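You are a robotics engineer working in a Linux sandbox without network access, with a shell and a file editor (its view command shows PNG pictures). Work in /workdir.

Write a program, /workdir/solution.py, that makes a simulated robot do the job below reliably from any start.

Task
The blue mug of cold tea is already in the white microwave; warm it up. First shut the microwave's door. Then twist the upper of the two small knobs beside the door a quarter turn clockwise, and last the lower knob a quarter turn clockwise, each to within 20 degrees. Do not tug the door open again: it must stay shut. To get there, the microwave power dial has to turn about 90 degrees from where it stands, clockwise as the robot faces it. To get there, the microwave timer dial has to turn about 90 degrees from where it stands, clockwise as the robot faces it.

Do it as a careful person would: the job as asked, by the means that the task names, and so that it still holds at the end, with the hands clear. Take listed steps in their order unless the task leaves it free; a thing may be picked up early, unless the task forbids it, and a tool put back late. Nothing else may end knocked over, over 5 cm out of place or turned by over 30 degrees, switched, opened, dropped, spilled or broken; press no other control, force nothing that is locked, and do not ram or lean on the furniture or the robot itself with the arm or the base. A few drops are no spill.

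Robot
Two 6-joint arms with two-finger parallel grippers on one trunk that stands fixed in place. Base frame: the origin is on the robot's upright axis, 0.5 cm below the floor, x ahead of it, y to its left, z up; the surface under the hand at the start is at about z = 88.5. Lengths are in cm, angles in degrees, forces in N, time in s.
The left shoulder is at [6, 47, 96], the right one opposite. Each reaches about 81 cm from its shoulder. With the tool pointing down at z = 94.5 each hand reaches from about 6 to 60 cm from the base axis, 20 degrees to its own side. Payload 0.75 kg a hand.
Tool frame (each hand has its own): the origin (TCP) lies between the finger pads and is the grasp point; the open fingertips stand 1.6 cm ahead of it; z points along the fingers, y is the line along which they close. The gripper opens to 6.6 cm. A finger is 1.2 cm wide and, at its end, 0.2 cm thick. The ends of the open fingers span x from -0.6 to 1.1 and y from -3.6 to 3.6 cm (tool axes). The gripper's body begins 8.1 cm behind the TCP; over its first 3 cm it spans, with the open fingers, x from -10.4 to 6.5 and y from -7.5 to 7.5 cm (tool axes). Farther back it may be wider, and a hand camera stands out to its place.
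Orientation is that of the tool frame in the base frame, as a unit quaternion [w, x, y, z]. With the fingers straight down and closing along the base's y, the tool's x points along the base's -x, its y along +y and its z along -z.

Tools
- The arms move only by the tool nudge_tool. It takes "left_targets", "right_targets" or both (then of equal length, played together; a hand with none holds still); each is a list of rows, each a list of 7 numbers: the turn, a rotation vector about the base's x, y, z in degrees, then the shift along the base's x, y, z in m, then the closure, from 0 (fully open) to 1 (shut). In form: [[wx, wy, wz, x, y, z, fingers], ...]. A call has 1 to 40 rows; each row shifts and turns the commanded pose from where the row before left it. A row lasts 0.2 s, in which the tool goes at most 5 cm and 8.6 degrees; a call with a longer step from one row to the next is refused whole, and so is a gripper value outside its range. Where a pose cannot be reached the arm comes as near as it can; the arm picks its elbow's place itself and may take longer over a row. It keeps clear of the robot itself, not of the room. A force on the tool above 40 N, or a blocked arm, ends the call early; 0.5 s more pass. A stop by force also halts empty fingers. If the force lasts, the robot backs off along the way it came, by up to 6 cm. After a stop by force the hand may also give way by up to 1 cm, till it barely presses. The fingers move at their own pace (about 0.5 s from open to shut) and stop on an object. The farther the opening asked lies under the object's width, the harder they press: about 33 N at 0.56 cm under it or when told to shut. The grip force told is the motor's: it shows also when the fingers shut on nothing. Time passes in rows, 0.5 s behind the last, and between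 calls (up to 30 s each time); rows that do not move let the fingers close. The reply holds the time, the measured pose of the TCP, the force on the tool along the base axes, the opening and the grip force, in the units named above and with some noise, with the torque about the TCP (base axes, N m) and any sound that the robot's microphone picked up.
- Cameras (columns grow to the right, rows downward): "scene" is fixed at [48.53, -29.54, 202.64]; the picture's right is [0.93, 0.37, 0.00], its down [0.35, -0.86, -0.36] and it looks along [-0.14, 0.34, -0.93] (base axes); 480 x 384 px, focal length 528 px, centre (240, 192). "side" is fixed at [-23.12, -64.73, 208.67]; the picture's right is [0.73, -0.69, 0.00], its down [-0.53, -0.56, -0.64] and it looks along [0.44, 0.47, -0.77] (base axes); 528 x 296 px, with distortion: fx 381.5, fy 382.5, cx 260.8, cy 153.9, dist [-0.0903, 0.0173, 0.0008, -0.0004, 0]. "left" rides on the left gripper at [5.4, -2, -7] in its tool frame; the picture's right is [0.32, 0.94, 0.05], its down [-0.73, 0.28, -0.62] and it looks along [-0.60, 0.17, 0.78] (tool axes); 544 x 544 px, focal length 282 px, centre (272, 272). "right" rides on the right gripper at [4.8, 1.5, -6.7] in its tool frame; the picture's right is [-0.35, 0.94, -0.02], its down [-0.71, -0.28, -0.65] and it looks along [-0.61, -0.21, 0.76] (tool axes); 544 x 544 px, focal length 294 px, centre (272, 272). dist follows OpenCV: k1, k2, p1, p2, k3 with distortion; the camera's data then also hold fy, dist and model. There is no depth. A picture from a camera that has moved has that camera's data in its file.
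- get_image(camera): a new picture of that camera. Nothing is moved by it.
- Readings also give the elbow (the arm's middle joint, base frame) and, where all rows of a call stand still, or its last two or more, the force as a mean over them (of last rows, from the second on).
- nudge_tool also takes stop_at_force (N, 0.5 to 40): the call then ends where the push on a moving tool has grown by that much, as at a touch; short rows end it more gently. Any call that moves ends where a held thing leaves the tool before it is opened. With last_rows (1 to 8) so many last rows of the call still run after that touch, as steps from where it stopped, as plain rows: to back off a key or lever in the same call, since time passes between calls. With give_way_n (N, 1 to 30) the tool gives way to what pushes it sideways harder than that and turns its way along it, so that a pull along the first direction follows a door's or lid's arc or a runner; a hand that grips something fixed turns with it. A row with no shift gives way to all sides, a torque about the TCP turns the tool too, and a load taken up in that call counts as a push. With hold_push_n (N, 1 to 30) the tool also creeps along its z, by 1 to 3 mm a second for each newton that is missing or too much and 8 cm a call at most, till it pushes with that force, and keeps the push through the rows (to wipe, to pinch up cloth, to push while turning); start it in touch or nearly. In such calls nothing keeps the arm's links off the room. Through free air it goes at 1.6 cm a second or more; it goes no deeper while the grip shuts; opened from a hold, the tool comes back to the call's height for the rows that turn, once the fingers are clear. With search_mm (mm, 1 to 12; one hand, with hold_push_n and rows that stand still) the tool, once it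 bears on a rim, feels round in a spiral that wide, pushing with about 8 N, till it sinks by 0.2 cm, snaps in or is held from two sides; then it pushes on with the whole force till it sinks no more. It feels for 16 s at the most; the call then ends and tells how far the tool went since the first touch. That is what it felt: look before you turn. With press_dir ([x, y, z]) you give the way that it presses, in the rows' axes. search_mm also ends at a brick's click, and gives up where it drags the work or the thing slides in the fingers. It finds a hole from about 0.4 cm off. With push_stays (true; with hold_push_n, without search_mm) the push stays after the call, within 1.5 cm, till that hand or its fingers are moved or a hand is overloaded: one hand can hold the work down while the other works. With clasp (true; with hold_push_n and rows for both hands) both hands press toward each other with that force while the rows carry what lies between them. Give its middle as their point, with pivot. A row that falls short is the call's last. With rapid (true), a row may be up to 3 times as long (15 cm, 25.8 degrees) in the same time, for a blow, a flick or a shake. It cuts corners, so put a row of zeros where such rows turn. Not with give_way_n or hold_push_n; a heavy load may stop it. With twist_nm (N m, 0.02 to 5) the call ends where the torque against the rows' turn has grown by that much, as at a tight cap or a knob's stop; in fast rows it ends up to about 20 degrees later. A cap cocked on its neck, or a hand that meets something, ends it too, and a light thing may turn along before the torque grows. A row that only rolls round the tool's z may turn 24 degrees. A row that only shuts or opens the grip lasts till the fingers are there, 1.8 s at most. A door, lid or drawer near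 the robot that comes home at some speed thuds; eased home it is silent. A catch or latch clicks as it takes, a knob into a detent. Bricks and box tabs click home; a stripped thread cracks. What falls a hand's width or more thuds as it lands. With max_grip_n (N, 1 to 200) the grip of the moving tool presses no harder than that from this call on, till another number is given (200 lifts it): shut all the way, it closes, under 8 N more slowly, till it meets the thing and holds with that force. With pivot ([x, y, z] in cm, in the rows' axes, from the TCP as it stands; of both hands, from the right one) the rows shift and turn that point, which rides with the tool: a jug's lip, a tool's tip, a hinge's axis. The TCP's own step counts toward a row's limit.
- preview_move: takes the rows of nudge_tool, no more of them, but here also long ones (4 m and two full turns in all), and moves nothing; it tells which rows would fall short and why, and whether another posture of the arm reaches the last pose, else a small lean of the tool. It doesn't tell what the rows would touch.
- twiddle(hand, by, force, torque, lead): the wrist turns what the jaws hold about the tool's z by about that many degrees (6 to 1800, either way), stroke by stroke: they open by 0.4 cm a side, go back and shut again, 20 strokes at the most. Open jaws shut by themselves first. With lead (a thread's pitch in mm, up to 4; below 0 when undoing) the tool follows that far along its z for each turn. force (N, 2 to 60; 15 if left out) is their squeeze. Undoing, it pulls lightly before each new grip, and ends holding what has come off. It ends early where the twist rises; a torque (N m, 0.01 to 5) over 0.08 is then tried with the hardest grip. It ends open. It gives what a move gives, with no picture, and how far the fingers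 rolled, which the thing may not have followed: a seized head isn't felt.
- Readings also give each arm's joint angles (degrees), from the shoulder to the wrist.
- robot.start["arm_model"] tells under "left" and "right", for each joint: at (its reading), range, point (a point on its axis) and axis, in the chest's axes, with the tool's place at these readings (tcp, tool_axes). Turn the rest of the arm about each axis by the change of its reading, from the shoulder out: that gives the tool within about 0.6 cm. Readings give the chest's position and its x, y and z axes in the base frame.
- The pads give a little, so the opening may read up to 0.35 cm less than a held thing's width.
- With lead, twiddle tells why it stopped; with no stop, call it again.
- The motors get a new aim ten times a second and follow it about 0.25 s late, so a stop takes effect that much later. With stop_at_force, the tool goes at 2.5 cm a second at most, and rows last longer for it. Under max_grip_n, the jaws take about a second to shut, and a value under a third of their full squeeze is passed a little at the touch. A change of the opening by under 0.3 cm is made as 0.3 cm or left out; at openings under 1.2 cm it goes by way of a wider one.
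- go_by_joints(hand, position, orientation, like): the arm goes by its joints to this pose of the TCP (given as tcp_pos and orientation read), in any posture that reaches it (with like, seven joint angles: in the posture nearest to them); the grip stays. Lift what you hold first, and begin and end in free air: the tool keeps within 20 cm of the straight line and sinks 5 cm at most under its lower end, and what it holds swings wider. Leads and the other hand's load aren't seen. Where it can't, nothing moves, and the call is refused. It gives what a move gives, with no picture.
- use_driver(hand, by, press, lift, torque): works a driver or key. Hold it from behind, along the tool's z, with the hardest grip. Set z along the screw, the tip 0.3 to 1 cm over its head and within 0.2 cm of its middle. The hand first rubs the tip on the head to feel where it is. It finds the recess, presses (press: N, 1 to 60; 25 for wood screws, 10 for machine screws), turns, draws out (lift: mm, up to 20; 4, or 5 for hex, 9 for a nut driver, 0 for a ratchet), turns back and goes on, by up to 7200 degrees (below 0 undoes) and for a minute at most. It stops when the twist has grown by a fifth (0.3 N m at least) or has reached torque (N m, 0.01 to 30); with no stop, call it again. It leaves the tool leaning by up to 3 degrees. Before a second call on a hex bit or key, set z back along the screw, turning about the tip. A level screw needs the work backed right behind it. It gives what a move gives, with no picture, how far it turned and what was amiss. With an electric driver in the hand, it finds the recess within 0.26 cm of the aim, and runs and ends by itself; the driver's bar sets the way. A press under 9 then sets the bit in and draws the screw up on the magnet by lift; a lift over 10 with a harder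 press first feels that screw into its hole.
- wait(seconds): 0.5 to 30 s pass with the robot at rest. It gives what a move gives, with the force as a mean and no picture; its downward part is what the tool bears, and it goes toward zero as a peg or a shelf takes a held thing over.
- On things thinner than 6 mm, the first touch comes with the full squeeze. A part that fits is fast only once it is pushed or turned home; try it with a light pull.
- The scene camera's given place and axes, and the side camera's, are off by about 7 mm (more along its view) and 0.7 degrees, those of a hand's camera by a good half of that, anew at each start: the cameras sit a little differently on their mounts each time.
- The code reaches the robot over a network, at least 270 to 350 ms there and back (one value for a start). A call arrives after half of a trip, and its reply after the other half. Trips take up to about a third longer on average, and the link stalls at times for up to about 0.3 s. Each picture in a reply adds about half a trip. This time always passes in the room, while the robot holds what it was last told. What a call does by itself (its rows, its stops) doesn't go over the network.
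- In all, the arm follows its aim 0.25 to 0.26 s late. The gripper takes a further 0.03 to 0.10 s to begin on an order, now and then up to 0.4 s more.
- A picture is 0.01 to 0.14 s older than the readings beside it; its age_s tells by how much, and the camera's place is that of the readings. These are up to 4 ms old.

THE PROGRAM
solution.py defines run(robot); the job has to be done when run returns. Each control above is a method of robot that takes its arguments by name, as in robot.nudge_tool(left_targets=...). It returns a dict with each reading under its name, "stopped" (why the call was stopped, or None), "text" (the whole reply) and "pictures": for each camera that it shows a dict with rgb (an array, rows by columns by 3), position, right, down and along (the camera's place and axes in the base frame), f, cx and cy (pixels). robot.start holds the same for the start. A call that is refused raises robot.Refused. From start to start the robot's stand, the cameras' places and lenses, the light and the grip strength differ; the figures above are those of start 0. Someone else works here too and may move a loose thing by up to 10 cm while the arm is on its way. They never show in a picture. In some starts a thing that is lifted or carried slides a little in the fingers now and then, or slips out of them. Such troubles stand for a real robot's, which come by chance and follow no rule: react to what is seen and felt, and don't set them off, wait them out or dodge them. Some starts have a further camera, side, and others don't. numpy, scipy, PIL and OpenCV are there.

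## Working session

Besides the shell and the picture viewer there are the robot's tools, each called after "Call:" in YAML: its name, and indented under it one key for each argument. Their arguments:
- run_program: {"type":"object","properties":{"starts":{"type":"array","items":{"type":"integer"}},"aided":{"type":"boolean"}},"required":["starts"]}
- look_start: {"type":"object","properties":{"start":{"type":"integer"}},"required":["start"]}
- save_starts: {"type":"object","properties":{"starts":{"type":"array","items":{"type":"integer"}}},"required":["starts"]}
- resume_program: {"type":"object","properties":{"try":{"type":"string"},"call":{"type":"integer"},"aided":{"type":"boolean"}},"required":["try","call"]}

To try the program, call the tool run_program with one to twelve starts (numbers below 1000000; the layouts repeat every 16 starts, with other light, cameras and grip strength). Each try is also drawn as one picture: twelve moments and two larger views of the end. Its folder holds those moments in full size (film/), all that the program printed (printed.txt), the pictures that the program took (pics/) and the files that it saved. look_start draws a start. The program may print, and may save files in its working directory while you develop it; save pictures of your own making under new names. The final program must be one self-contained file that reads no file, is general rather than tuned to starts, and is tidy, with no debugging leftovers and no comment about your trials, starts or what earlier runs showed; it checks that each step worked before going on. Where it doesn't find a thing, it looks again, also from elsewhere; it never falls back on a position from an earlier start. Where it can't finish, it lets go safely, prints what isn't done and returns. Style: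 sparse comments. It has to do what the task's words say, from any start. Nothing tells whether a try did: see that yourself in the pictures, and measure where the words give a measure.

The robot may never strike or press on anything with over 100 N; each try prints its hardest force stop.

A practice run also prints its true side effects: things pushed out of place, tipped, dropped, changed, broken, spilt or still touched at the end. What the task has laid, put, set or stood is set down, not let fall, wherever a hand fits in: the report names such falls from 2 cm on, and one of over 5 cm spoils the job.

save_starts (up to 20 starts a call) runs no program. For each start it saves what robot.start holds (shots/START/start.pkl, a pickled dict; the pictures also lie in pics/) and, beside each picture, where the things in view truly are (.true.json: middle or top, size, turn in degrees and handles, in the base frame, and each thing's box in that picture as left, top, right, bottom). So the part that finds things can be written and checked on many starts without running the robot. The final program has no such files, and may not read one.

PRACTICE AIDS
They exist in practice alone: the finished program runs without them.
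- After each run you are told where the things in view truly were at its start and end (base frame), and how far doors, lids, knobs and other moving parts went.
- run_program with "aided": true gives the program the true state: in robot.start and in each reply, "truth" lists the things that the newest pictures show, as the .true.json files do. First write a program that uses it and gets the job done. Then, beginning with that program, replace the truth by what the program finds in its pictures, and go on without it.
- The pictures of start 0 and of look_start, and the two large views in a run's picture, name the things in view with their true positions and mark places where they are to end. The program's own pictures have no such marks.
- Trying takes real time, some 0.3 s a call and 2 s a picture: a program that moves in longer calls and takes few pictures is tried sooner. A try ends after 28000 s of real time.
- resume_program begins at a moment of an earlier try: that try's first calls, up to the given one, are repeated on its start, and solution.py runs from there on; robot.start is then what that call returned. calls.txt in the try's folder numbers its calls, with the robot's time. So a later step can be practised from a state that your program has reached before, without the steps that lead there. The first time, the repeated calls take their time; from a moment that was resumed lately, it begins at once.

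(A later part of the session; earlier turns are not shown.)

View /workdir/pics/m_scene.png

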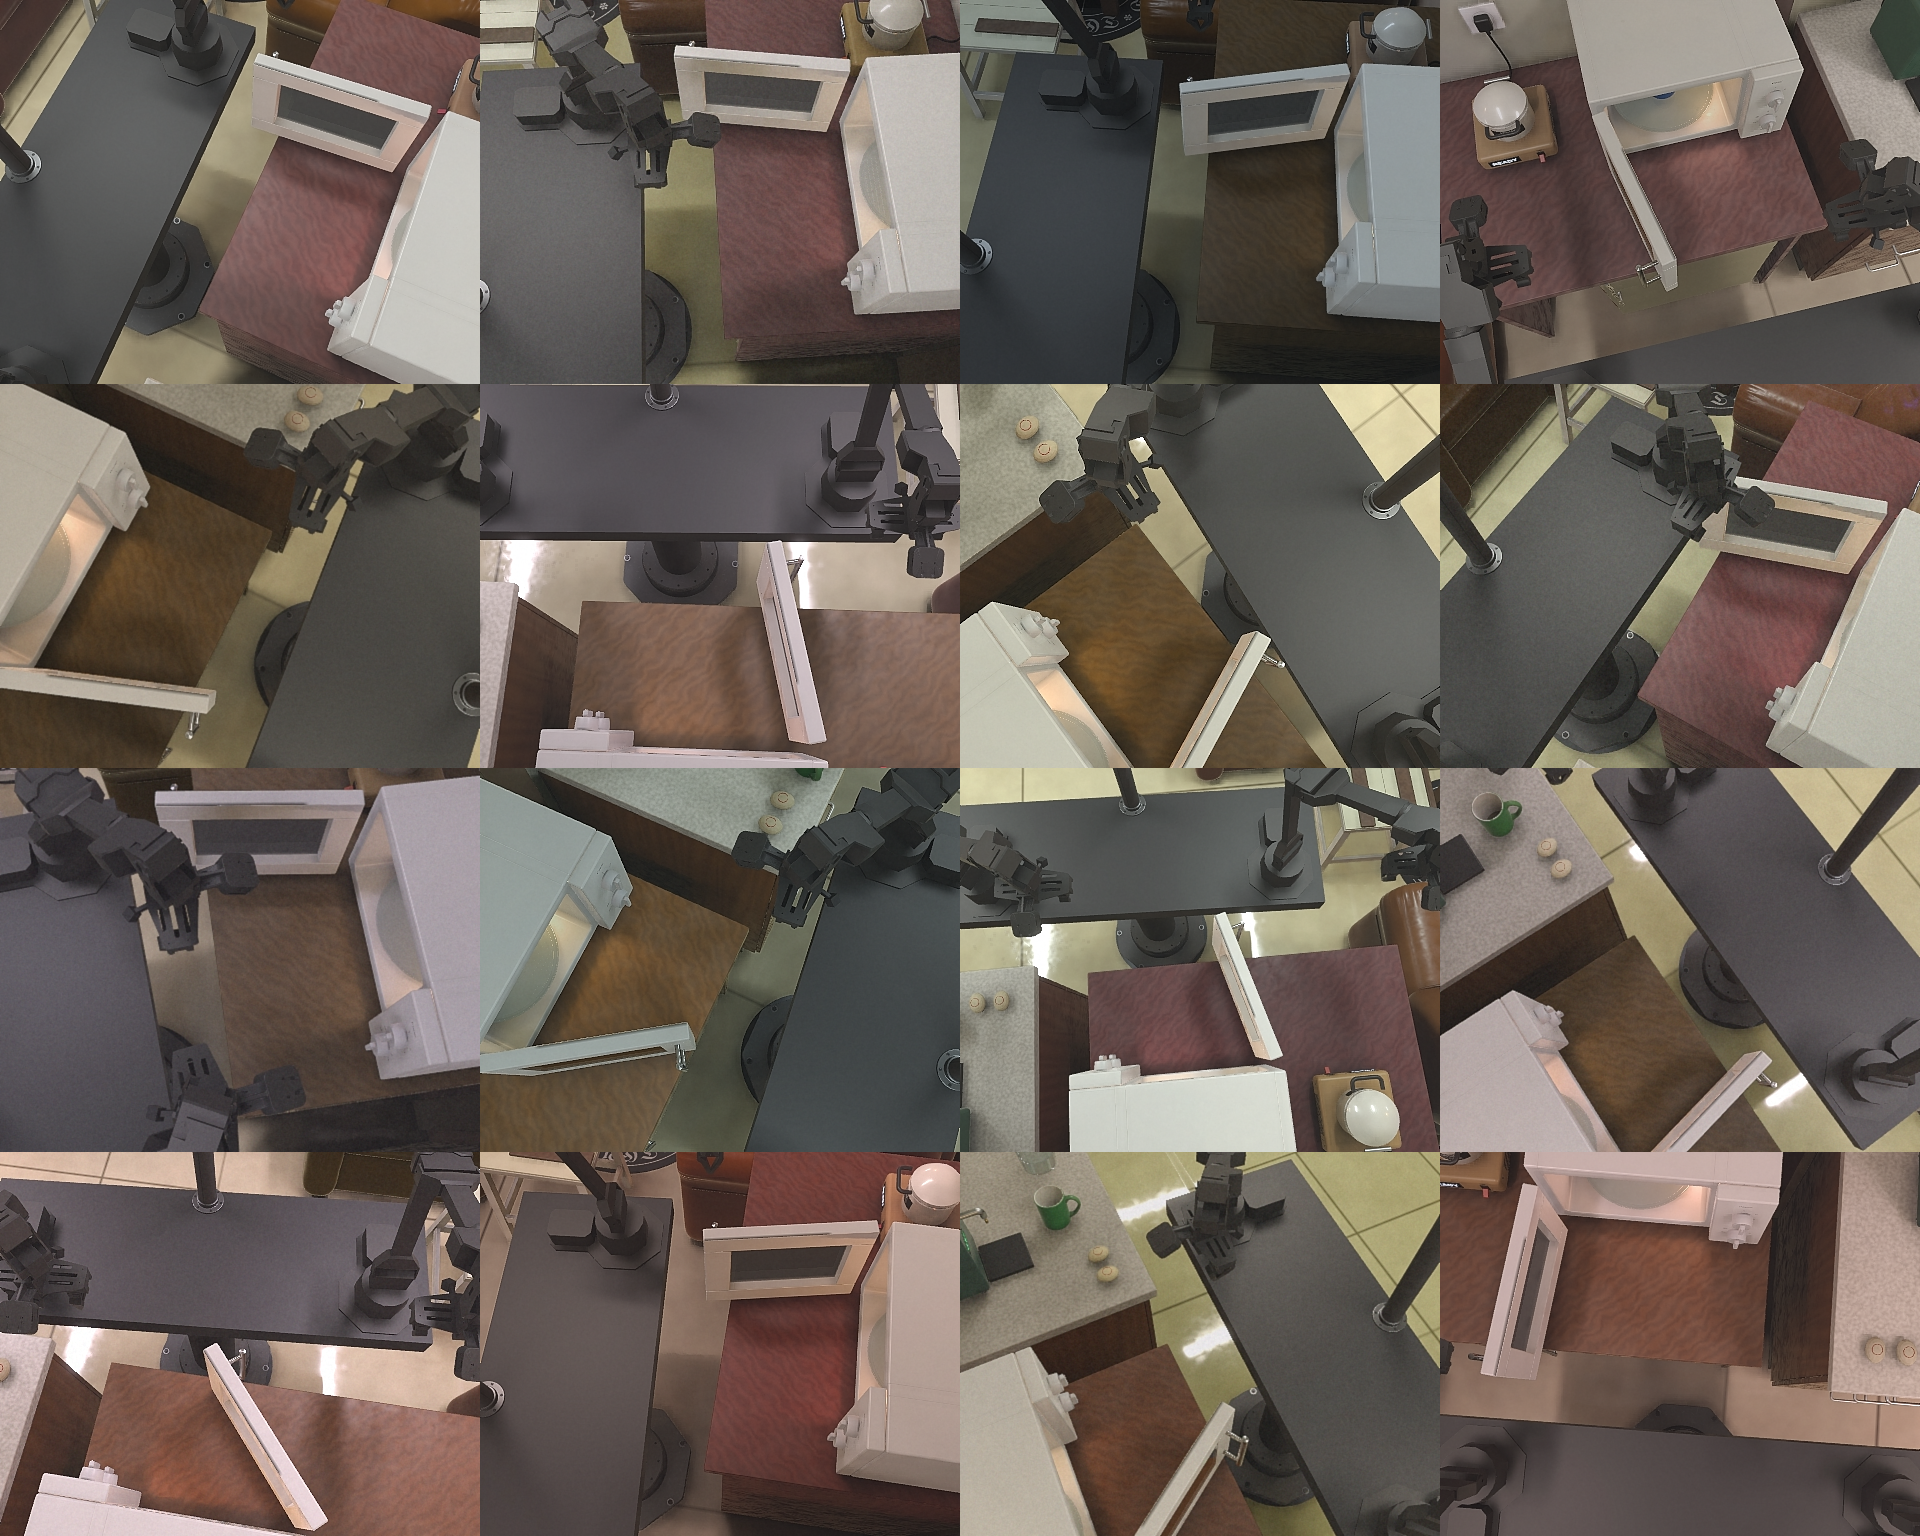

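View /workdir/pics/m_side.png

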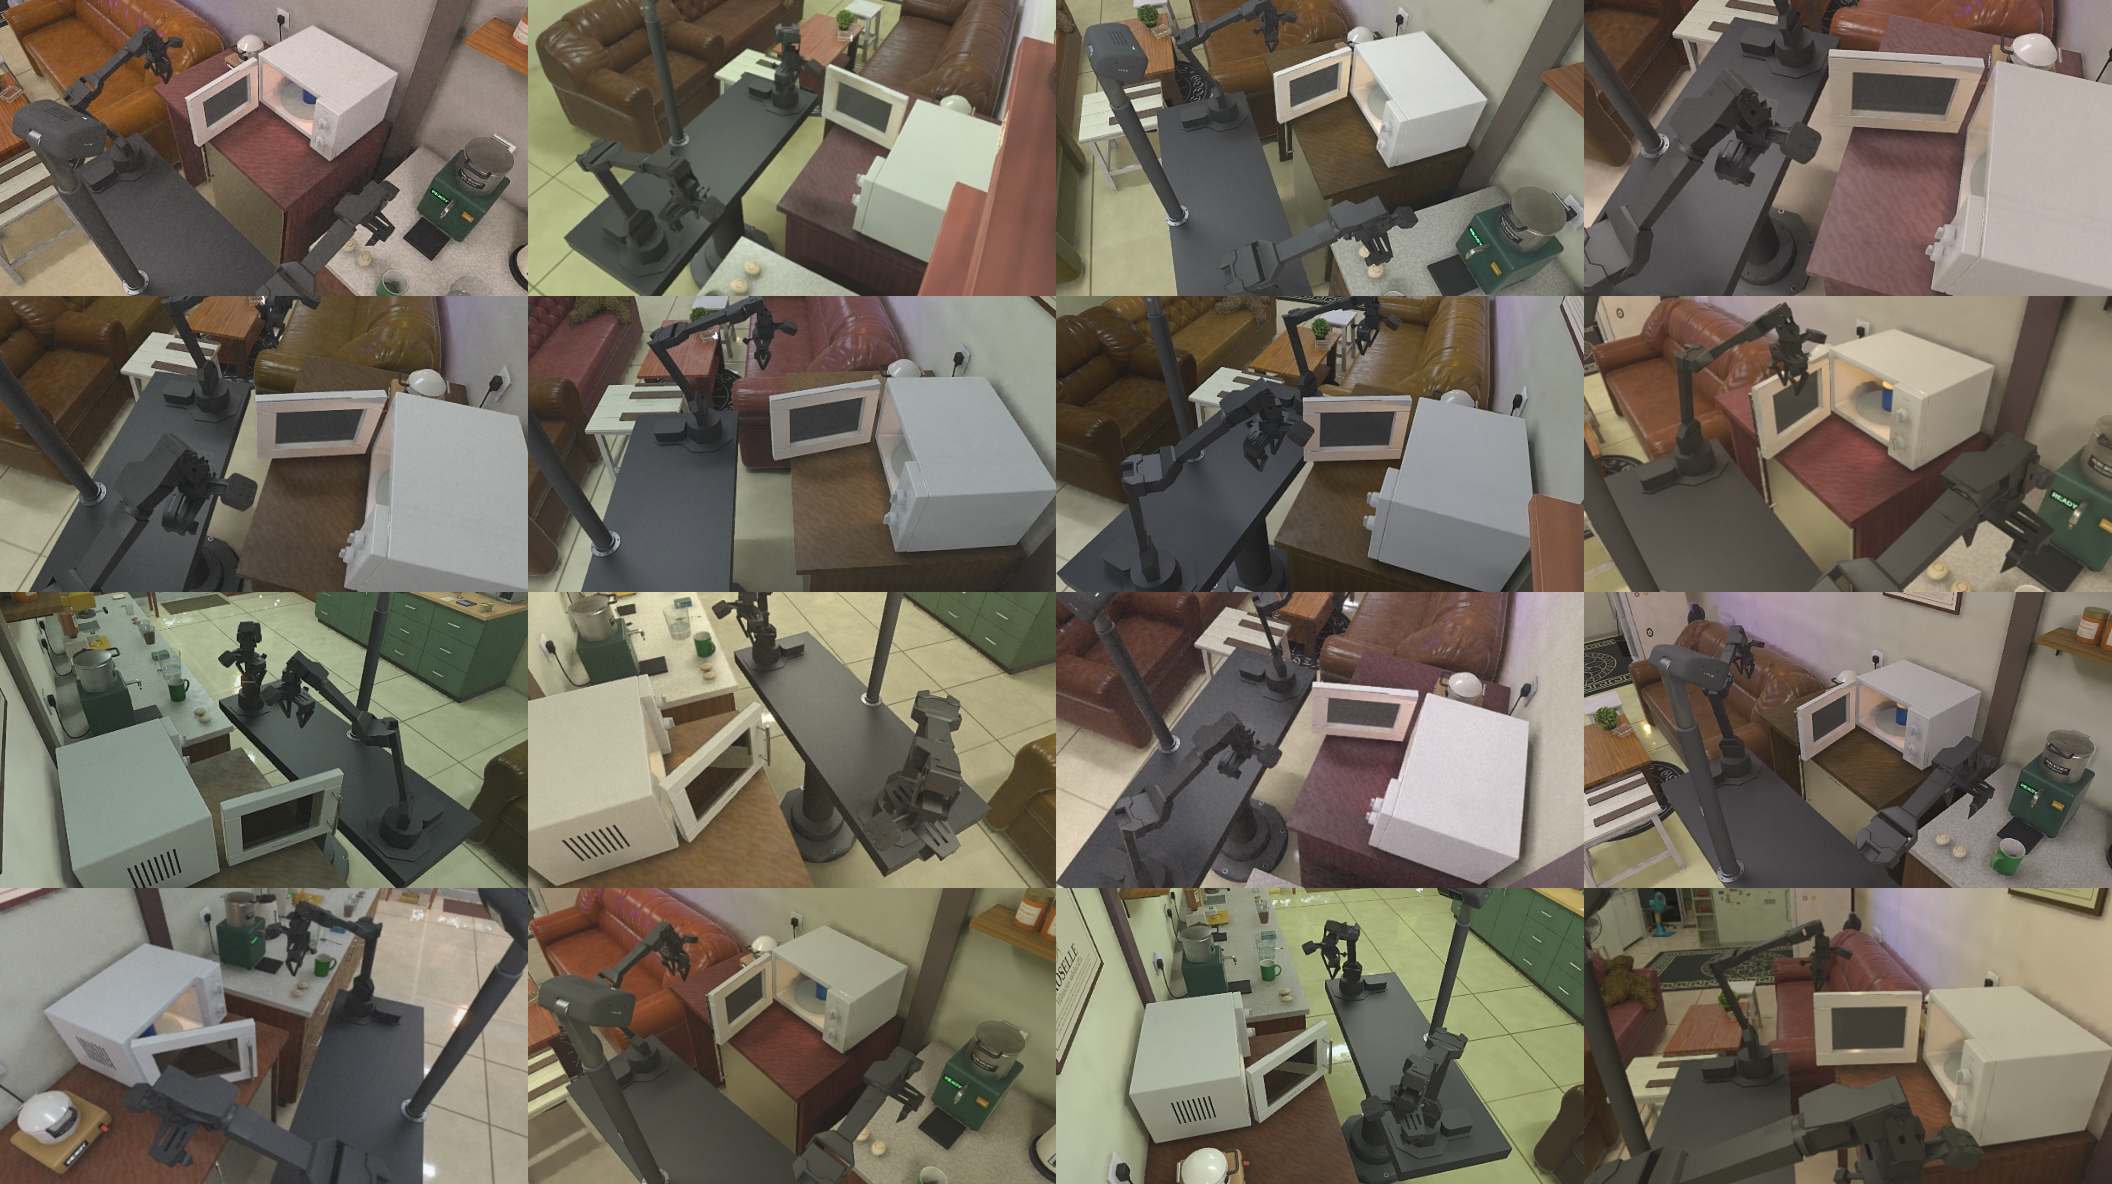

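```bash
cd /workdir; python3 - <<'E'
import pickle,numpy as np
from PIL import Image
for cam in ['left','right']:
    ims=[pickle.load(open(f'/workdir/shots/{s}/start.pkl','rb'))['pictures'][cam]['rgb'] for s in range(16)]
    h=max(i.shape[0] for i in ims);w=max(i.shape[1] for i in ims)
    M=np.zeros((4*h,4*w,3),np.uint8)
    for k,i in enumerate(ims): M[k//4*h:k//4*h+i.shape[0],k%4*w:k%4*w+i.shape[1]]=i
    Image.fromarray(M).resize((1600,1600)).save(f'/workdir/pics/m_{cam}.png')
for s in range(16):
    d=pickle.load(open(f'/workdir/shots/{s}/start.pkl','rb'))
    print(s,d['left_orientation'],d['left_joint angles'],d['right_orientation'],d['right_joint angles'],d['chest position'])
E
```

```text
0 [-0.004, -0.001, 1.0, -0.001] [0.0, -19.3, 0.0, 91.0, 0.1, 108.9, 0.1] [-0.005, 0.0, 1.0, -0.001] [0.0, -19.2, 0.0, 90.9, -0.1, 108.9, -0.1] [0.01, -0.0, 95.99]
1 [-0.003, 0.0, 1.0, 0.006] [59.5, 11.7, 0.0, 49.2, -0.1, 119.8, 59.4] [-0.004, 0.001, 1.0, 0.001] [0.0, -19.3, 0.0, 91.0, 0.1, 108.9, 0.1] [-0.02, -0.01, 96.0]
2 [-0.005, -0.001, 1.0, 0.001] [0.1, -19.3, 0.0, 91.0, -0.1, 108.9, 0.2] [-0.003, 0.001, 1.0, -0.001] [0.0, -19.3, 0.0, 90.8, -0.1, 108.9, 0.0] [-0.01, -0.0, 95.99]
3 [-0.003, 0.001, 1.0, -0.001] [-0.1, -16.7, 0.0, 81.3, 0.1, 115.8, -0.2] [-0.003, 0.0, 1.0, -0.005] [59.6, 15.3, 0.0, 42.2, 0.0, 123.1, 59.5] [-0.01, -0.0, 96.01]
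4 [-0.004, 0.0, 1.0, 0.001] [0.2, -17.1, 0.0, 82.8, -0.1, 114.8, 0.1] [-0.002, 0.001, 1.0, -0.005] [59.6, 14.4, 0.0, 44.8, -0.1, 121.5, 59.6] [-0.01, -0.0, 95.99]
5 [-0.004, 0.0, 1.0, 0.0] [-0.1, -19.2, 0.0, 90.9, 0.0, 108.9, -0.2] [-0.003, -0.002, 1.0, -0.001] [0.1, -19.3, 0.0, 90.9, -0.1, 108.9, -0.2] [-0.0, -0.01, 96.01]
6 [-0.004, -0.001, 1.0, 0.001] [0.1, -16.4, 0.0, 80.3, -0.1, 116.4, 0.2] [-0.003, 0.0, 1.0, -0.004] [49.3, 7.8, 0.0, 52.3, -0.1, 120.6, 49.1] [-0.01, -0.01, 96.02]
7 [-0.003, 0.001, 1.0, 0.004] [49.7, 12.1, 0.0, 47.7, 0.0, 120.9, 49.6] [-0.004, 0.002, 1.0, 0.001] [0.0, -19.3, 0.0, 90.9, 0.1, 108.9, 0.1] [-0.0, -0.01, 96.0]
8 [-0.004, 0.001, 1.0, 0.004] [59.6, 19.3, 0.0, 36.8, 0.2, 124.5, 59.6] [-0.002, 0.001, 1.0, -0.005] [59.6, 12.2, 0.0, 47.8, -0.1, 120.6, 59.5] [0.02, 0.0, 96.0]
9 [-0.011, -0.001, 1.0, -0.008] [-41.4, -11.6, 0.0, 79.7, -0.2, 113.6, -41.4] [-0.004, 0.0, 1.0, -0.005] [59.5, 15.5, 0.0, 44.2, 0.2, 121.1, 59.5] [0.01, 0.01, 95.99]
10 [-0.011, -0.001, 1.0, -0.008] [-44.6, -11.9, 0.0, 80.6, -0.4, 112.9, -44.7] [-0.004, 0.0, 1.0, -0.005] [59.6, 16.1, 0.0, 43.6, 0.1, 121.0, 59.5] [0.01, -0.01, 96.0]
11 [-0.011, 0.0, 1.0, -0.01] [-43.5, -11.5, 0.0, 79.6, 0.0, 113.7, -43.5] [-0.004, 0.001, 1.0, 0.001] [0.0, -19.3, 0.0, 90.9, 0.1, 108.9, 0.1] [0.01, -0.0, 96.01]
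12 [-0.004, 0.0, 1.0, 0.0] [-0.1, -17.6, 0.0, 84.6, 0.0, 113.6, -0.2] [-0.004, 0.0, 1.0, -0.004] [49.4, 8.0, 0.0, 55.2, 0.1, 117.6, 49.4] [0.01, 0.02, 96.0]
13 [-0.003, 0.0, 1.0, -0.001] [-0.1, -19.3, 0.0, 90.9, 0.1, 108.9, -0.2] [-0.004, 0.002, 1.0, 0.0] [-0.1, -19.3, 0.0, 90.9, 0.0, 108.9, 0.1] [0.0, 0.01, 96.0]
14 [-0.012, -0.001, 1.0, -0.01] [-44.5, -11.5, 0.0, 79.7, -0.2, 113.7, -44.5] [-0.003, 0.0, 1.0, -0.006] [59.7, 18.4, 0.0, 39.5, 0.0, 122.8, 59.7] [0.01, 0.0, 96.0]
15 [-0.004, -0.001, 1.0, 0.0] [0.1, -19.3, 0.0, 90.9, 0.0, 108.9, 0.1] [-0.005, 0.002, 1.0, -0.001] [0.0, -19.2, 0.0, 91.0, -0.1, 108.9, 0.1] [0.01, 0.01, 96.0]
```

View /workdir/pics/m_right.png

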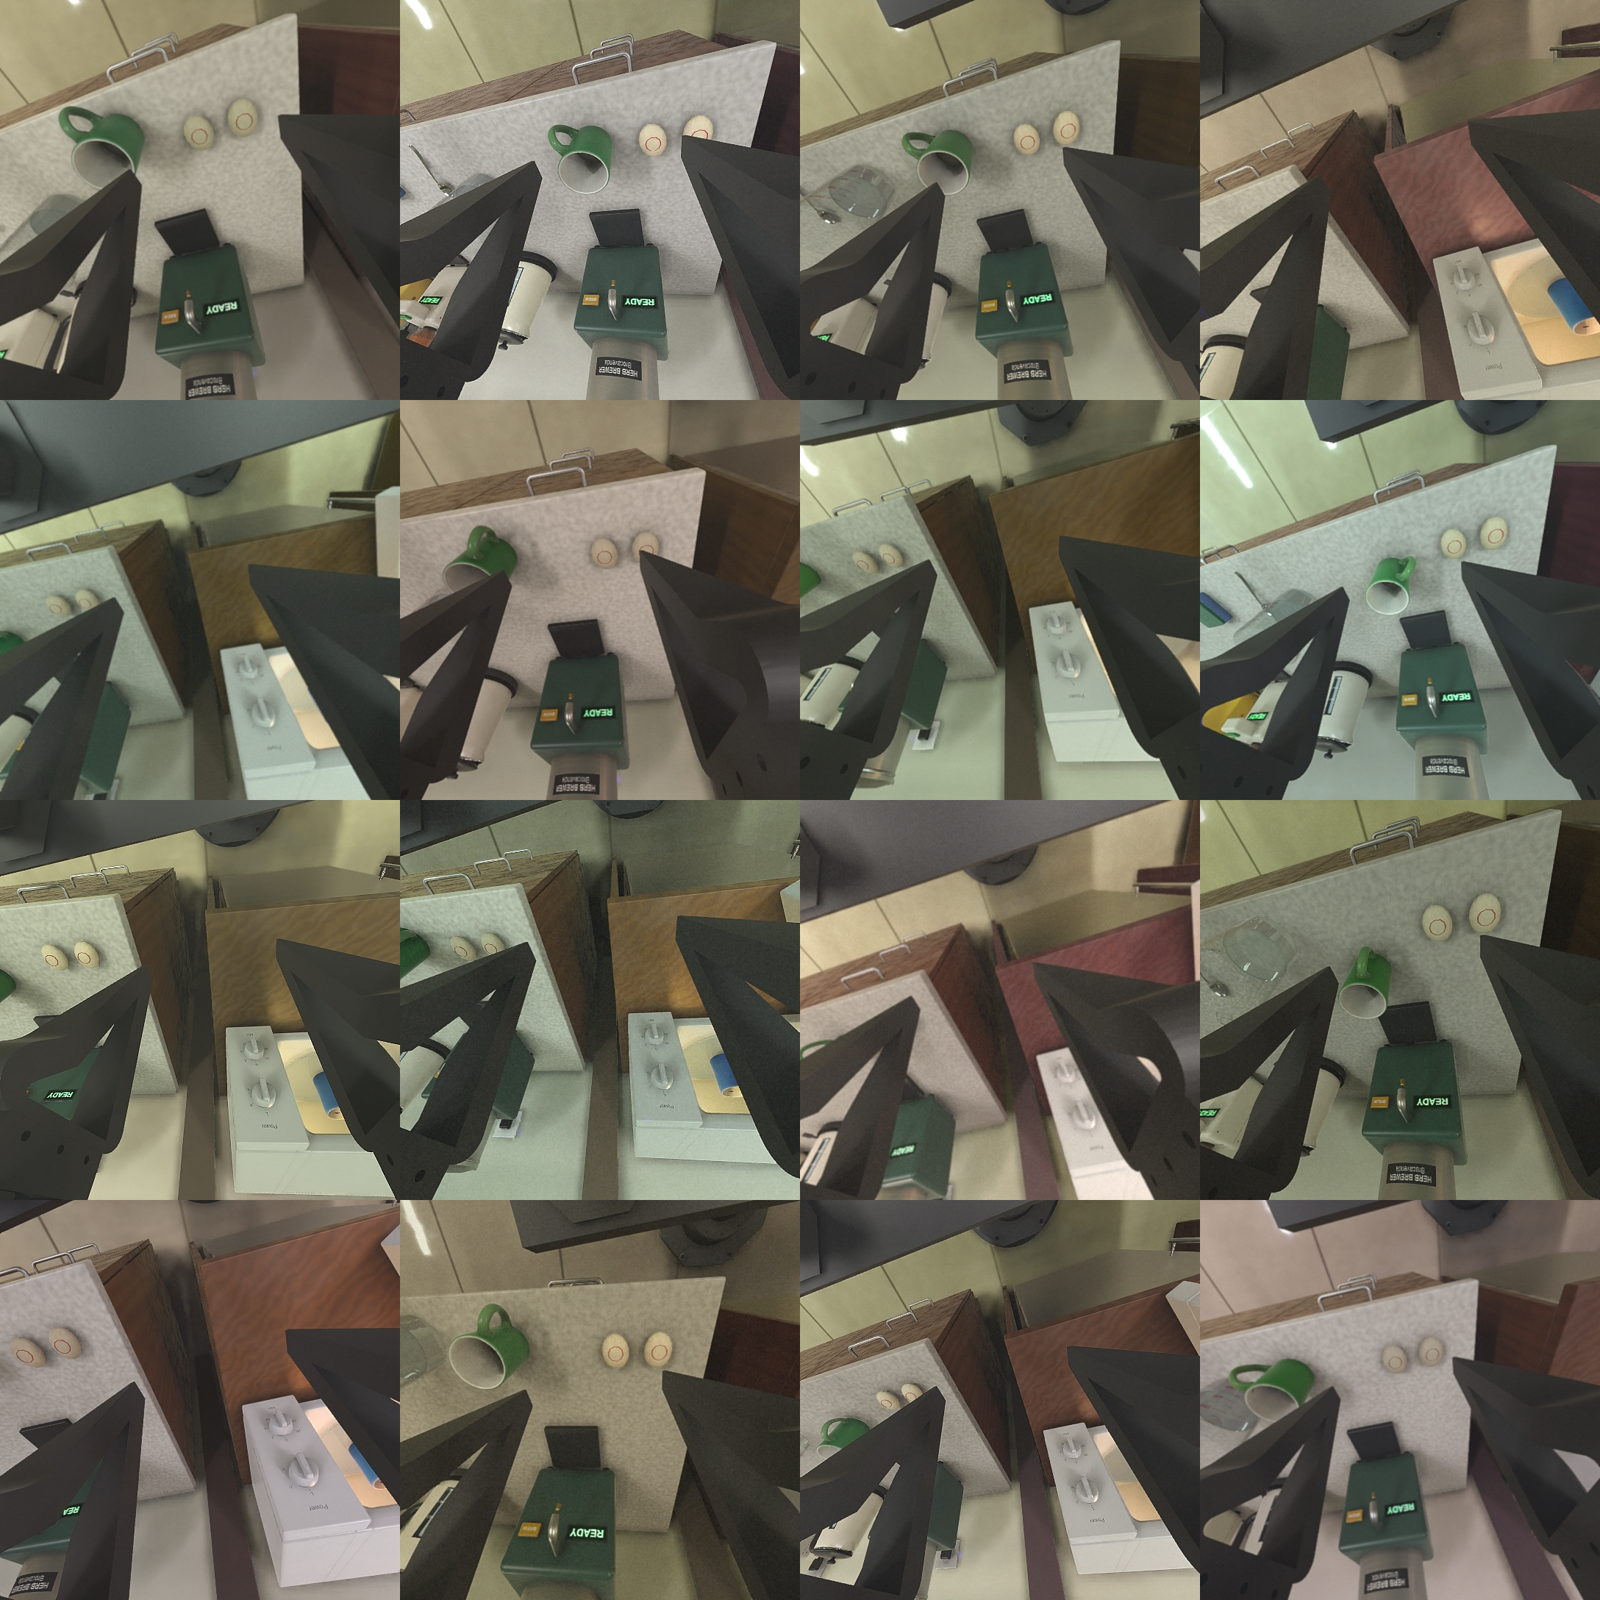

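Call:
save_starts:
  starts: [16,17,18,19,20,21,22,23,24,25,26,27,28,29,30,31,32,48,1000,54321]

```text
shots/16: start.pkl, pics/000_scene.true.json, pics/000_right.true.json, pics/000_left.true.json, pics/000_side.true.json
shots/17: start.pkl, pics/000_scene.true.json, pics/000_right.true.json, pics/000_left.true.json, pics/000_side.true.json
shots/18: start.pkl, pics/000_scene.true.json, pics/000_right.true.json, pics/000_left.true.json, pics/000_side.true.json
shots/19: start.pkl, pics/000_scene.true.json, pics/000_right.true.json, pics/000_left.true.json, pics/000_side.true.json
shots/20: start.pkl, pics/000_scene.true.json, pics/000_right.true.json, pics/000_left.true.json, pics/000_side.true.json
shots/21: start.pkl, pics/000_scene.true.json, pics/000_right.true.json, pics/000_left.true.json, pics/000_side.true.json
shots/22: start.pkl, pics/000_scene.true.json, pics/000_right.true.json, pics/000_left.true.json, pics/000_side.true.json
shots/23: start.pkl, pics/000_scene.true.json, pics/000_right.true.json, pics/000_left.true.json, pics/000_side.true.json
shots/24: start.pkl, pics/000_scene.true.json, pics/000_right.true.json, pics/000_left.true.json, pics/000_side.true.json
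shots/25: start.pkl, pics/000_scene.true.json, pics/000_right.true.json, pics/000_left.true.json, pics/000_side.true.json
shots/26: start.pkl, pics/000_scene.true.json, pics/000_right.true.json, pics/000_left.true.json, pics/000_side.true.json
shots/27: start.pkl, pics/000_scene.true.json, pics/000_right.true.json, pics/000_left.true.json, pics/000_side.true.json
shots/28: start.pkl, pics/000_scene.true.json, pics/000_right.true.json, pics/000_left.true.json, pics/000_side.true.json
shots/29: start.pkl, pics/000_scene.true.json, pics/000_right.true.json, pics/000_left.true.json, pics/000_side.true.json
shots/30: start.pkl, pics/000_scene.true.json, pics/000_right.true.json, pics/000_left.true.json, pics/000_side.true.json
shots/31: start.pkl, pics/000_scene.true.json, pics/000_right.true.json, pics/000_left.true.json, pics/000_side.true.json
shots/32: start.pkl, pics/000_scene.true.json, pics/000_right.true.json, pics/000_left.true.json, pics/000_side.true.json
shots/48: start.pkl, pics/000_scene.true.json, pics/000_right.true.json, pics/000_left.true.json, pics/000_side.true.json
shots/1000: start.pkl, pics/000_scene.true.json, pics/000_right.true.json, pics/000_left.true.json, pics/000_side.true.json
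shots/54321: start.pkl, pics/000_scene.true.json, pics/000_right.true.json, pics/000_left.true.json, pics/000_side.true.json
```

```bash
cd /workdir; cat > summ.py <<'E'
import pickle,json,glob,sys,numpy as np
def load(s):
    d=pickle.load(open(f'/workdir/shots/{s}/start.pkl','rb'))
    T={}
    for f in glob.glob(f'/workdir/shots/{s}/pics/*.true.json'):
        for t in json.load(open(f))['things']: T[t['name']]=t
    return d,T
ids=sorted(int(p.split('/')[-2]) for p in glob.glob('/workdir/shots/*/start.pkl'))
if __name__=='__main__':
  for s in sorted(ids,key=lambda s:(s%16,s)):
    d,T=load(s)
    D,P,Q=T['microwave door'],T['microwave power dial'],T['microwave timer dial']
    v=np.subtract(P['pivot'],D['pivot'])
    print(s,len(d['pictures']),np.round(d['left_tcp_pos']),np.round(d['right_tcp_pos']),np.round(d['pictures']['scene']['position']),D['pivot'],D['now'],P['axis'][1],P['now'],Q['now'],round(np.hypot(*v[:2]),1),round(P['pivot'][2]-Q['pivot'][2],1), [c for c,p in d['pictures'].items() if 'dist' in p])
E
python3 summ.py
```

```text
0 4 [ 30.  47. 116.] [ 30. -47. 116.] [ 49. -30. 203.] [63.2, 30.6, 103.2] 86.7 -0.04 0.0 -0.0 40.1 9.7 ['side']
16 4 [ 30.  47. 119.] [ 26. -13. 120.] [ 35.  26. 200.] [63.2, 30.6, 103.2] 86.7 -0.04 0.0 -0.0 40.1 9.7 ['side']
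32 4 [ 30.  47. 116.] [ 30. -47. 116.] [ 35. -36. 201.] [63.2, 30.6, 103.2] 86.7 -0.04 0.0 -0.0 40.1 9.7 ['side']
48 4 [ 30.  47. 119.] [ 26. -14. 120.] [ 63.  22. 196.] [63.2, 30.6, 103.2] 86.7 -0.04 0.0 -0.0 40.1 9.7 ['side']
1 4 [ 25.  14. 119.] [ 30. -47. 116.] [ 35. -23. 203.] [63.2, 36.2, 102.3] 99.0 0.0 0.0 -0.0 40.2 9.7 ['side']
17 4 [ 25.  66. 118.] [ 30. -47. 116.] [ 44.   4. 218.] [63.2, 36.2, 102.3] 99.0 0.0 0.0 -0.0 40.2 9.7 ['side']
54321 4 [ 26.  14. 119.] [ 30. -47. 116.] [ 45. -31. 201.] [63.2, 36.2, 102.3] 99.0 0.0 0.0 -0.0 40.2 9.7 ['side']
2 4 [ 30.  47. 116.] [ 30. -47. 116.] [ 37. -32. 201.] [59.9, 36.8, 102.1] 77.9 0.0 0.0 -0.0 40.2 9.7 ['side']
18 4 [ 30.  19. 119.] [ 30. -47. 116.] [ 40. -29. 200.] [59.9, 36.8, 102.1] 77.9 0.0 0.0 -0.0 40.2 9.7 ['side']
3 4 [ 30.  47. 119.] [ 26. -14. 119.] [  8.  21. 199.] [61.1, 27.7, 103.0] 78.8 0.03 0.0 -0.0 40.2 9.7 ['side']
19 4 [ 30.  47. 119.] [ 30. -19. 120.] [ 12.   8. 198.] [61.1, 27.7, 103.0] 78.8 0.03 0.0 -0.0 40.2 9.7 ['side']
4 4 [ 30.  47. 119.] [ 26. -14. 119.] [ 26.  16. 198.] [61.7, 31.3, 102.5] 70.9 -0.07 0.0 -0.0 40.2 9.8 ['side']
20 4 [ 30.  47. 119.] [ 26. -12. 119.] [ 19. -10. 193.] [61.7, 31.3, 102.5] 70.9 -0.07 0.0 -0.0 40.2 9.8 ['side']
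5 4 [ 30.  47. 116.] [ 30. -47. 116.] [ 63.  16. 204.] [65.2, 32.9, 103.5] 77.7 -0.03 0.0 -0.0 40.2 9.7 ['side']
21 4 [ 30.  47. 116.] [ 30. -47. 116.] [ 10.  -2. 205.] [65.2, 32.9, 103.5] 77.7 -0.03 0.0 -0.0 40.2 9.7 ['side']
6 4 [ 30.  47. 120.] [ 29. -20. 120.] [ 33.   7. 202.] [51.9, 28.6, 103.3] 67.2 0.11 0.0 -0.0 40.2 9.7 ['side']
22 4 [ 30.  47. 120.] [ 26. -14. 120.] [  6.   2. 200.] [51.9, 28.6, 103.3] 67.2 0.11 0.0 -0.0 40.2 9.7 ['side']
7 4 [ 30.  18. 119.] [ 30. -47. 116.] [ 52. -26. 199.] [55.8, 40.9, 102.7] 73.3 0.05 0.0 -0.0 40.1 9.7 ['side']
23 4 [ 25.  14. 119.] [ 30. -47. 116.] [ 30. -42. 197.] [55.8, 40.9, 102.7] 73.3 0.05 0.0 -0.0 40.1 9.7 ['side']
8 4 [ 26.  12. 119.] [ 25. -14. 119.] [ 28. -16. 191.] [61.3, 30.1, 102.6] 96.7 -0.08 0.0 -0.0 40.1 9.7 ['side']
24 4 [ 30.  47. 119.] [ 30. -19. 119.] [ 34.  21. 197.] [61.3, 30.1, 102.6] 96.7 -0.08 0.0 -0.0 40.1 9.7 ['side']
1000 4 [ 30.  47. 119.] [ 26. -13. 119.] [ 49.  32. 196.] [61.3, 30.1, 102.6] 96.7 -0.08 0.0 -0.0 40.1 9.7 ['side']
9 4 [ 26.  65. 118.] [ 26. -13. 119.] [ 27.  21. 203.] [64.8, 31.2, 102.1] 55.8 -0.1 0.0 -0.0 40.1 9.7 ['side']
25 4 [ 30.  47. 116.] [ 30. -47. 116.] [  3.   7. 202.] [64.8, 31.2, 102.1] 55.8 -0.1 0.0 -0.0 40.1 9.7 ['side']
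10 4 [ 25.  66. 118.] [ 26. -13. 118.] [ 60.  20. 200.] [62.8, 36.0, 101.8] 75.1 0.03 0.0 -0.0 40.1 9.7 ['side']
26 4 [ 25.  66. 118.] [ 26. -12. 118.] [ 16.   5. 199.] [62.8, 36.0, 101.8] 75.1 0.03 0.0 -0.0 40.1 9.7 ['side']
11 4 [ 26.  66. 118.] [ 30. -47. 116.] [ 44.  19. 216.] [61.5, 34.3, 101.9] 79.1 -0.01 0.0 -0.0 40.2 9.7 ['side']
27 4 [ 30.  47. 116.] [ 27. -12. 118.] [ 32.  12. 198.] [61.5, 34.3, 101.9] 79.1 -0.01 0.0 -0.0 40.2 9.7 ['side']
12 4 [ 30.  47. 118.] [ 30. -19. 118.] [ 62.  16. 193.] [61.3, 29.3, 102.0] 50.0 -0.08 0.0 -0.0 40.2 9.8 ['side']
28 4 [ 30.  47. 116.] [ 26. -13. 118.] [ 14.   9. 197.] [61.3, 29.3, 102.0] 50.0 -0.08 0.0 -0.0 40.2 9.8 ['side']
13 4 [ 30.  47. 116.] [ 30. -47. 116.] [ 36. -32. 203.] [63.5, 31.8, 103.4] 78.0 -0.09 0.0 -0.0 40.2 9.7 ['side']
29 4 [ 30.  47. 116.] [ 30. -47. 116.] [ 29. -18. 207.] [63.5, 31.8, 103.4] 78.0 -0.09 0.0 -0.0 40.2 9.7 ['side']
14 4 [ 25.  66. 118.] [ 26. -12. 119.] [ 51.  43. 202.] [61.8, 35.7, 102.1] 57.1 0.03 0.0 -0.0 40.2 9.7 ['side']
30 4 [ 30.  47. 116.] [ 26. -12. 119.] [  9.  32. 229.] [61.8, 35.7, 102.1] 57.1 0.02 0.0 -0.0 40.2 9.7 ['side']
15 4 [ 30.  47. 116.] [ 30. -47. 116.] [ 27.   3. 208.] [62.0, 33.2, 103.6] 96.0 -0.01 0.0 -0.0 40.1 9.7 ['side']
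31 4 [ 30.  47. 116.] [ 30. -47. 116.] [ 52. -30. 202.] [62.0, 33.2, 103.6] 96.0 -0.01 0.0 -0.0 40.1 9.7 ['side']
```

```bash
cd /workdir; cat > kin.py <<'E'
import numpy as np,pickle
from scipy.spatial.transform import Rotation as Rot
from scipy.optimize import least_squares
AM=pickle.load(open('/workdir/shots/0/start.pkl','rb'))['arm_model']
def fk(hand,q,am=AM):
    m=am[hand];R=np.eye(3);t=np.zeros(3);pts=[]
    for a,p,q0,qi in zip(m['axis'],m['point'],m['at'],q):
        a=np.array(a);p=np.array(p);pts.append(R@p+t+[0,0,96])
        r=Rot.from_rotvec(a*np.radians(qi-q0)).as_matrix()
        t=t+R@(p-r@p);R=R@r
    return R@np.array(m['tcp'])+t+[0,0,96],R@np.array(m['tool_axes']).T,np.array(pts)
def ik(hand,p,R,q0):
    idx=[0,1,3,4,5,6]
    def f(x):
        q=np.zeros(7);q[idx]=x;a,b,_=fk(hand,q)
        return np.r_[a-p,20*Rot.from_matrix(b@R.T).as_rotvec()]
    s=least_squares(f,np.array(q0)[idx]);q=np.zeros(7);q[idx]=s.x
    return q,np.abs(s.fun).max()
def aim(az,dip,roll=0):
    L=np.array([[0,0,1.],[0,1,0],[-1,0,0]])
    return Rot.from_euler('ZYX',[az,dip,roll],degrees=True).as_matrix()@L
def path(hand,q,poses,show=True):
    from scipy.spatial.transform import Slerp
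    p0,R0,_=fk(hand,q)
    for p,R in poses:
        sl=Slerp([0,1],Rot.from_matrix([R0,R]));Q=[]
        for t in np.linspace(0,1,16)[1:]:
            q,e=ik(hand,p0+(np.array(p)-p0)*t,sl(t).as_matrix(),q);Q.append(q)
        Q=np.array(Q)
        if show: print(np.round(p,1),np.round(q),round(e,2),'pitch',Q[:,5].min().round(),Q[:,5].max().round(),'elb',fk(hand,q)[2][3].round(),'wr',fk(hand,q)[2][5].round())
        p0,R0=np.array(p,float),R
    return q
if __name__=='__main__':
    q=AM['right']['at']
    path('right',q,[([36,-25,115],aim(15,50)),([45,-9,109],aim(0,20)),([60,-9,109],aim(0,0)),([60,-9,109],aim(0,0,90)),([60,-9,99],aim(0,0,0)),([60,-9,99],aim(0,0,90))])
    q=AM['left']['at']
    path('left',q,[([36,52,112],aim(-65,45)),([36,41,112],aim(-65,45)),([42,17,112],aim(-45,35)),([60,5,112],aim(-15,30))])
E
python3 kin.py
python3 - <<'E'
import sys;sys.path.insert(0,'/workdir')
from summ import *
from PIL import Image
def crop(s,c,b,k): 
    i=Image.fromarray(load(s)[0]['pictures'][c]['rgb']).crop(b);return i.resize((int(i.width*k),int(i.height*k)),Image.LANCZOS)
M=Image.new('RGB',(1500,800))
M.paste(crop(12,'right',(320,250,544,544),2.7).rotate(180),(0,0))
M.paste(crop(14,'side',(50,90,270,270),4),(610,0))
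M.save('/workdir/pics/a.png')
E
```

```text
[ 36 -25 115] [ 47. -19.   0. 101. -22.  64.  35.] 0.0 pitch 64.0 106.0 elb [  3. -50. 126.] wr [ 24. -28. 130.]
[ 45  -9 109] [ 62.  16.   0.  88. -75.  59.  95.] 0.0 pitch 55.0 62.0 elb [ 13. -35. 123.] wr [ 26.  -9. 116.]
[ 60  -9 109] [  48.   35.    0.   71. -104.   50.  111.] 0.0 pitch 50.0 58.0 elb [ 21. -31. 117.] wr [ 40.  -9. 109.]
[ 60  -9 109] [  48.   35.    0.   71. -104.   50.  201.] 0.0 pitch 50.0 50.0 elb [ 21. -31. 117.] wr [ 40.  -9. 109.]
[60 -9 99] [  48.   43.    0.   76. -114.   54.  127.] 0.0 pitch 50.0 54.0 elb [ 23. -28. 114.] wr [40. -9. 99.]
[60 -9 99] [  48.   43.    0.   76. -114.   54.  217.] 0.0 pitch 54.0 54.0 elb [ 23. -28. 114.] wr [40. -9. 99.]
[ 36  52 112] [-37. -11.   0. 102.  44.  97. -99.] 0.0 pitch 93.0 106.0 elb [  6.  47. 127.] wr [ 30.  65. 126.]
[ 36  41 112] [-16. -21.   0. 111.  45.  83. -84.] 0.0 pitch 83.0 97.0 elb [  1.  46. 126.] wr [ 30.  54. 126.]
[ 42  17 112] [ 37. -10.   0. 106.  13.  30. -16.] 0.0 pitch 30.0 80.0 elb [  7.  47. 127.] wr [ 30.  29. 123.]
[ 60   5 112] [ 45.  39.   0.  38. -34.  52.  39.] 0.0 pitch 28.0 52.0 elb [ 23.  30. 115.] wr [ 43.   9. 122.]
```

View /workdir/pics/a.png

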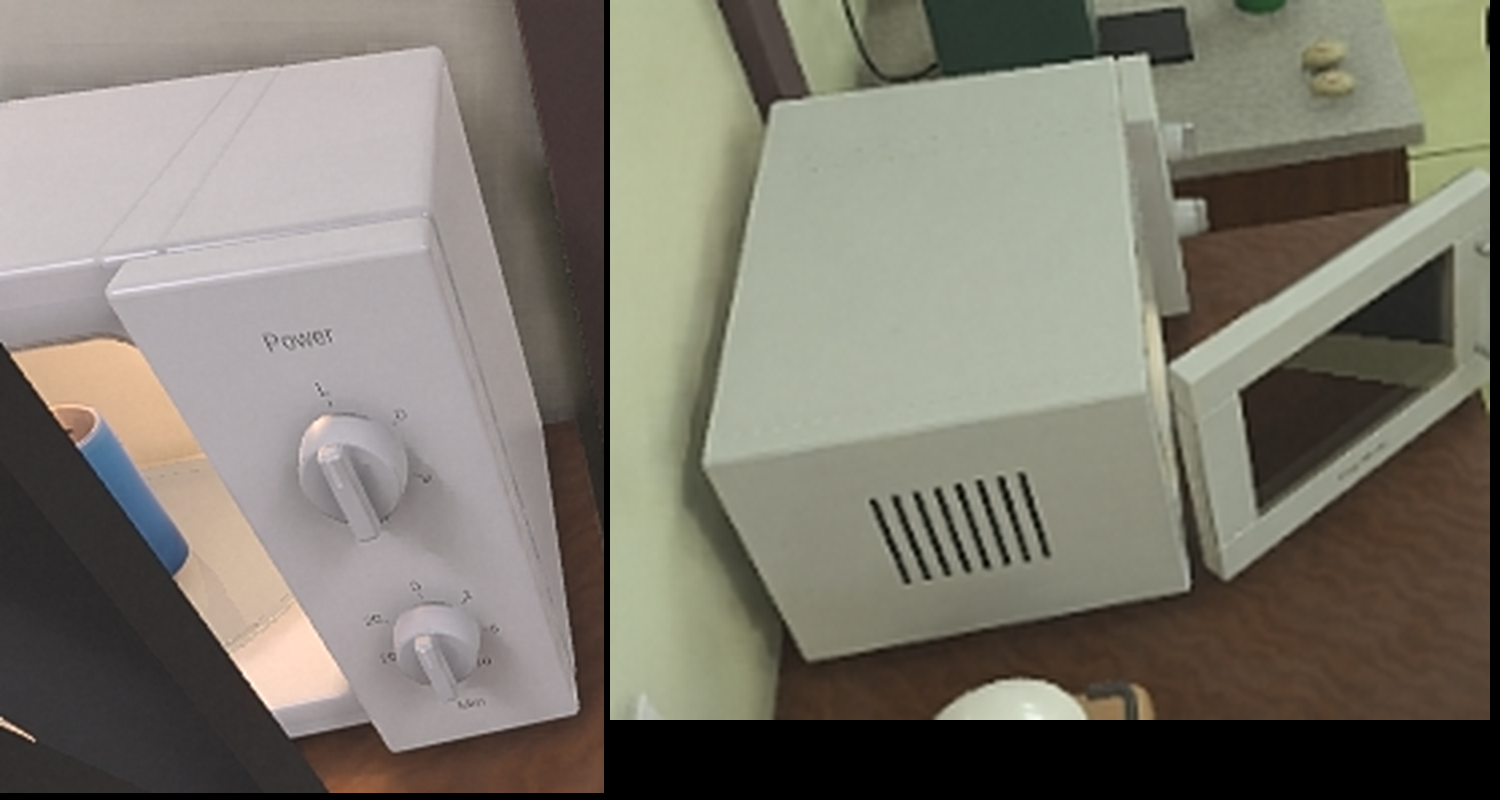

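```bash
cd /workdir; cat > geo.py <<'E'
import numpy as np,cv2
from summ import *
from scipy.spatial.transform import Rotation as Rot
def truth(T):
    D,P=T['microwave door'],T['microwave power dial']
    v=np.subtract(P['pivot'],D['pivot'])
    yaw=np.degrees(np.arctan2(v[0],-v[1]))
    return np.array(D['pivot']),yaw,D['now']
def proj(c,P):
    q=(P-c['position'])@np.array([c['right'],c['down'],c['along']]).T
    x,y=q[...,0]/q[...,2],q[...,1]/q[...,2]
    if 'dist' in c:
        k1,k2,p1,p2,k3=c['dist'];r=x*x+y*y;g=1+r*(k1+r*(k2+r*k3))
        x,y=x*g+2*p1*x*y+p2*(r+2*x*x),y*g+p1*(r+2*y*y)+2*p2*x*y
    return np.stack([c['cx']+c['f']*x-.5,c['cy']+c.get('fy',c['f'])*y-.5],-1)
def rect(c,o,a,b,ra,rb,k=16):
    A,B=np.meshgrid(np.arange(ra[0],ra[1],1/k),np.arange(rb[0],rb[1],1/k))
    uv=proj(c,o+A[...,None]*a+B[...,None]*b).astype(np.float32)
    im=cv2.remap(c['rgb'],uv[...,0],uv[...,1],cv2.INTER_CUBIC)
    for x in range(int(np.ceil(ra[0]/5))*5,int(ra[1]),5):
        for y in range(int(np.ceil(rb[0]/5))*5,int(rb[1]),5):
            cv2.drawMarker(im,(int((x-ra[0])*k),int((y-rb[0])*k)),(255,0,0) if x or y else (0,255,0),cv2.MARKER_CROSS,7)
    return im
def Rz(a): return Rot.from_euler('z',a,degrees=True).as_matrix()
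def mont(ims,n,name):
    h=max(i.shape[0] for i in ims);w=max(i.shape[1] for i in ims)
    M=np.zeros((-(-len(ims)//n)*h,n*w,3),np.uint8)
    for k,i in enumerate(ims): M[k//n*h:k//n*h+i.shape[0],k%n*w:k%n*w+i.shape[1]]=i
    cv2.imwrite(f'/workdir/pics/{name}.png',M[...,::-1])
E
python3 - <<'E'
from geo import *
ims=[]
Z=np.array([0,0,1.])
for s,c,off in[(14,'side',0),(8,'side',0),(13,'scene',-2.8),(2,'scene',-2.8)]:
    d,T=load(s);o,yaw,th=truth(T);R=Rz(yaw-th)
    ims.append(rect(d['pictures'][c],o-off*R[:,0],-R[:,1],-Z,(-5,50),(-18,18),11))
for s,c in[(7,'side'),(3,'scene')]:
    d,T=load(s);o,yaw,th=truth(T);R=Rz(yaw)
    ims.append(rect(d['pictures'][c],o+2.8*R[:,0],-R[:,1],-Z,(-5,50),(-18,18),11))
for s,c in[(10,'side'),(13,'side'),(3,'scene')]:
    d,T=load(s);o,yaw,th=truth(T);R=Rz(yaw)
    ims.append(rect(d['pictures'][c],o+13.3*Z,-R[:,1],-R[:,0],(-5,50),(-40,4),11))
mont(ims,3,'a')
E
```

```text
(no output)
```

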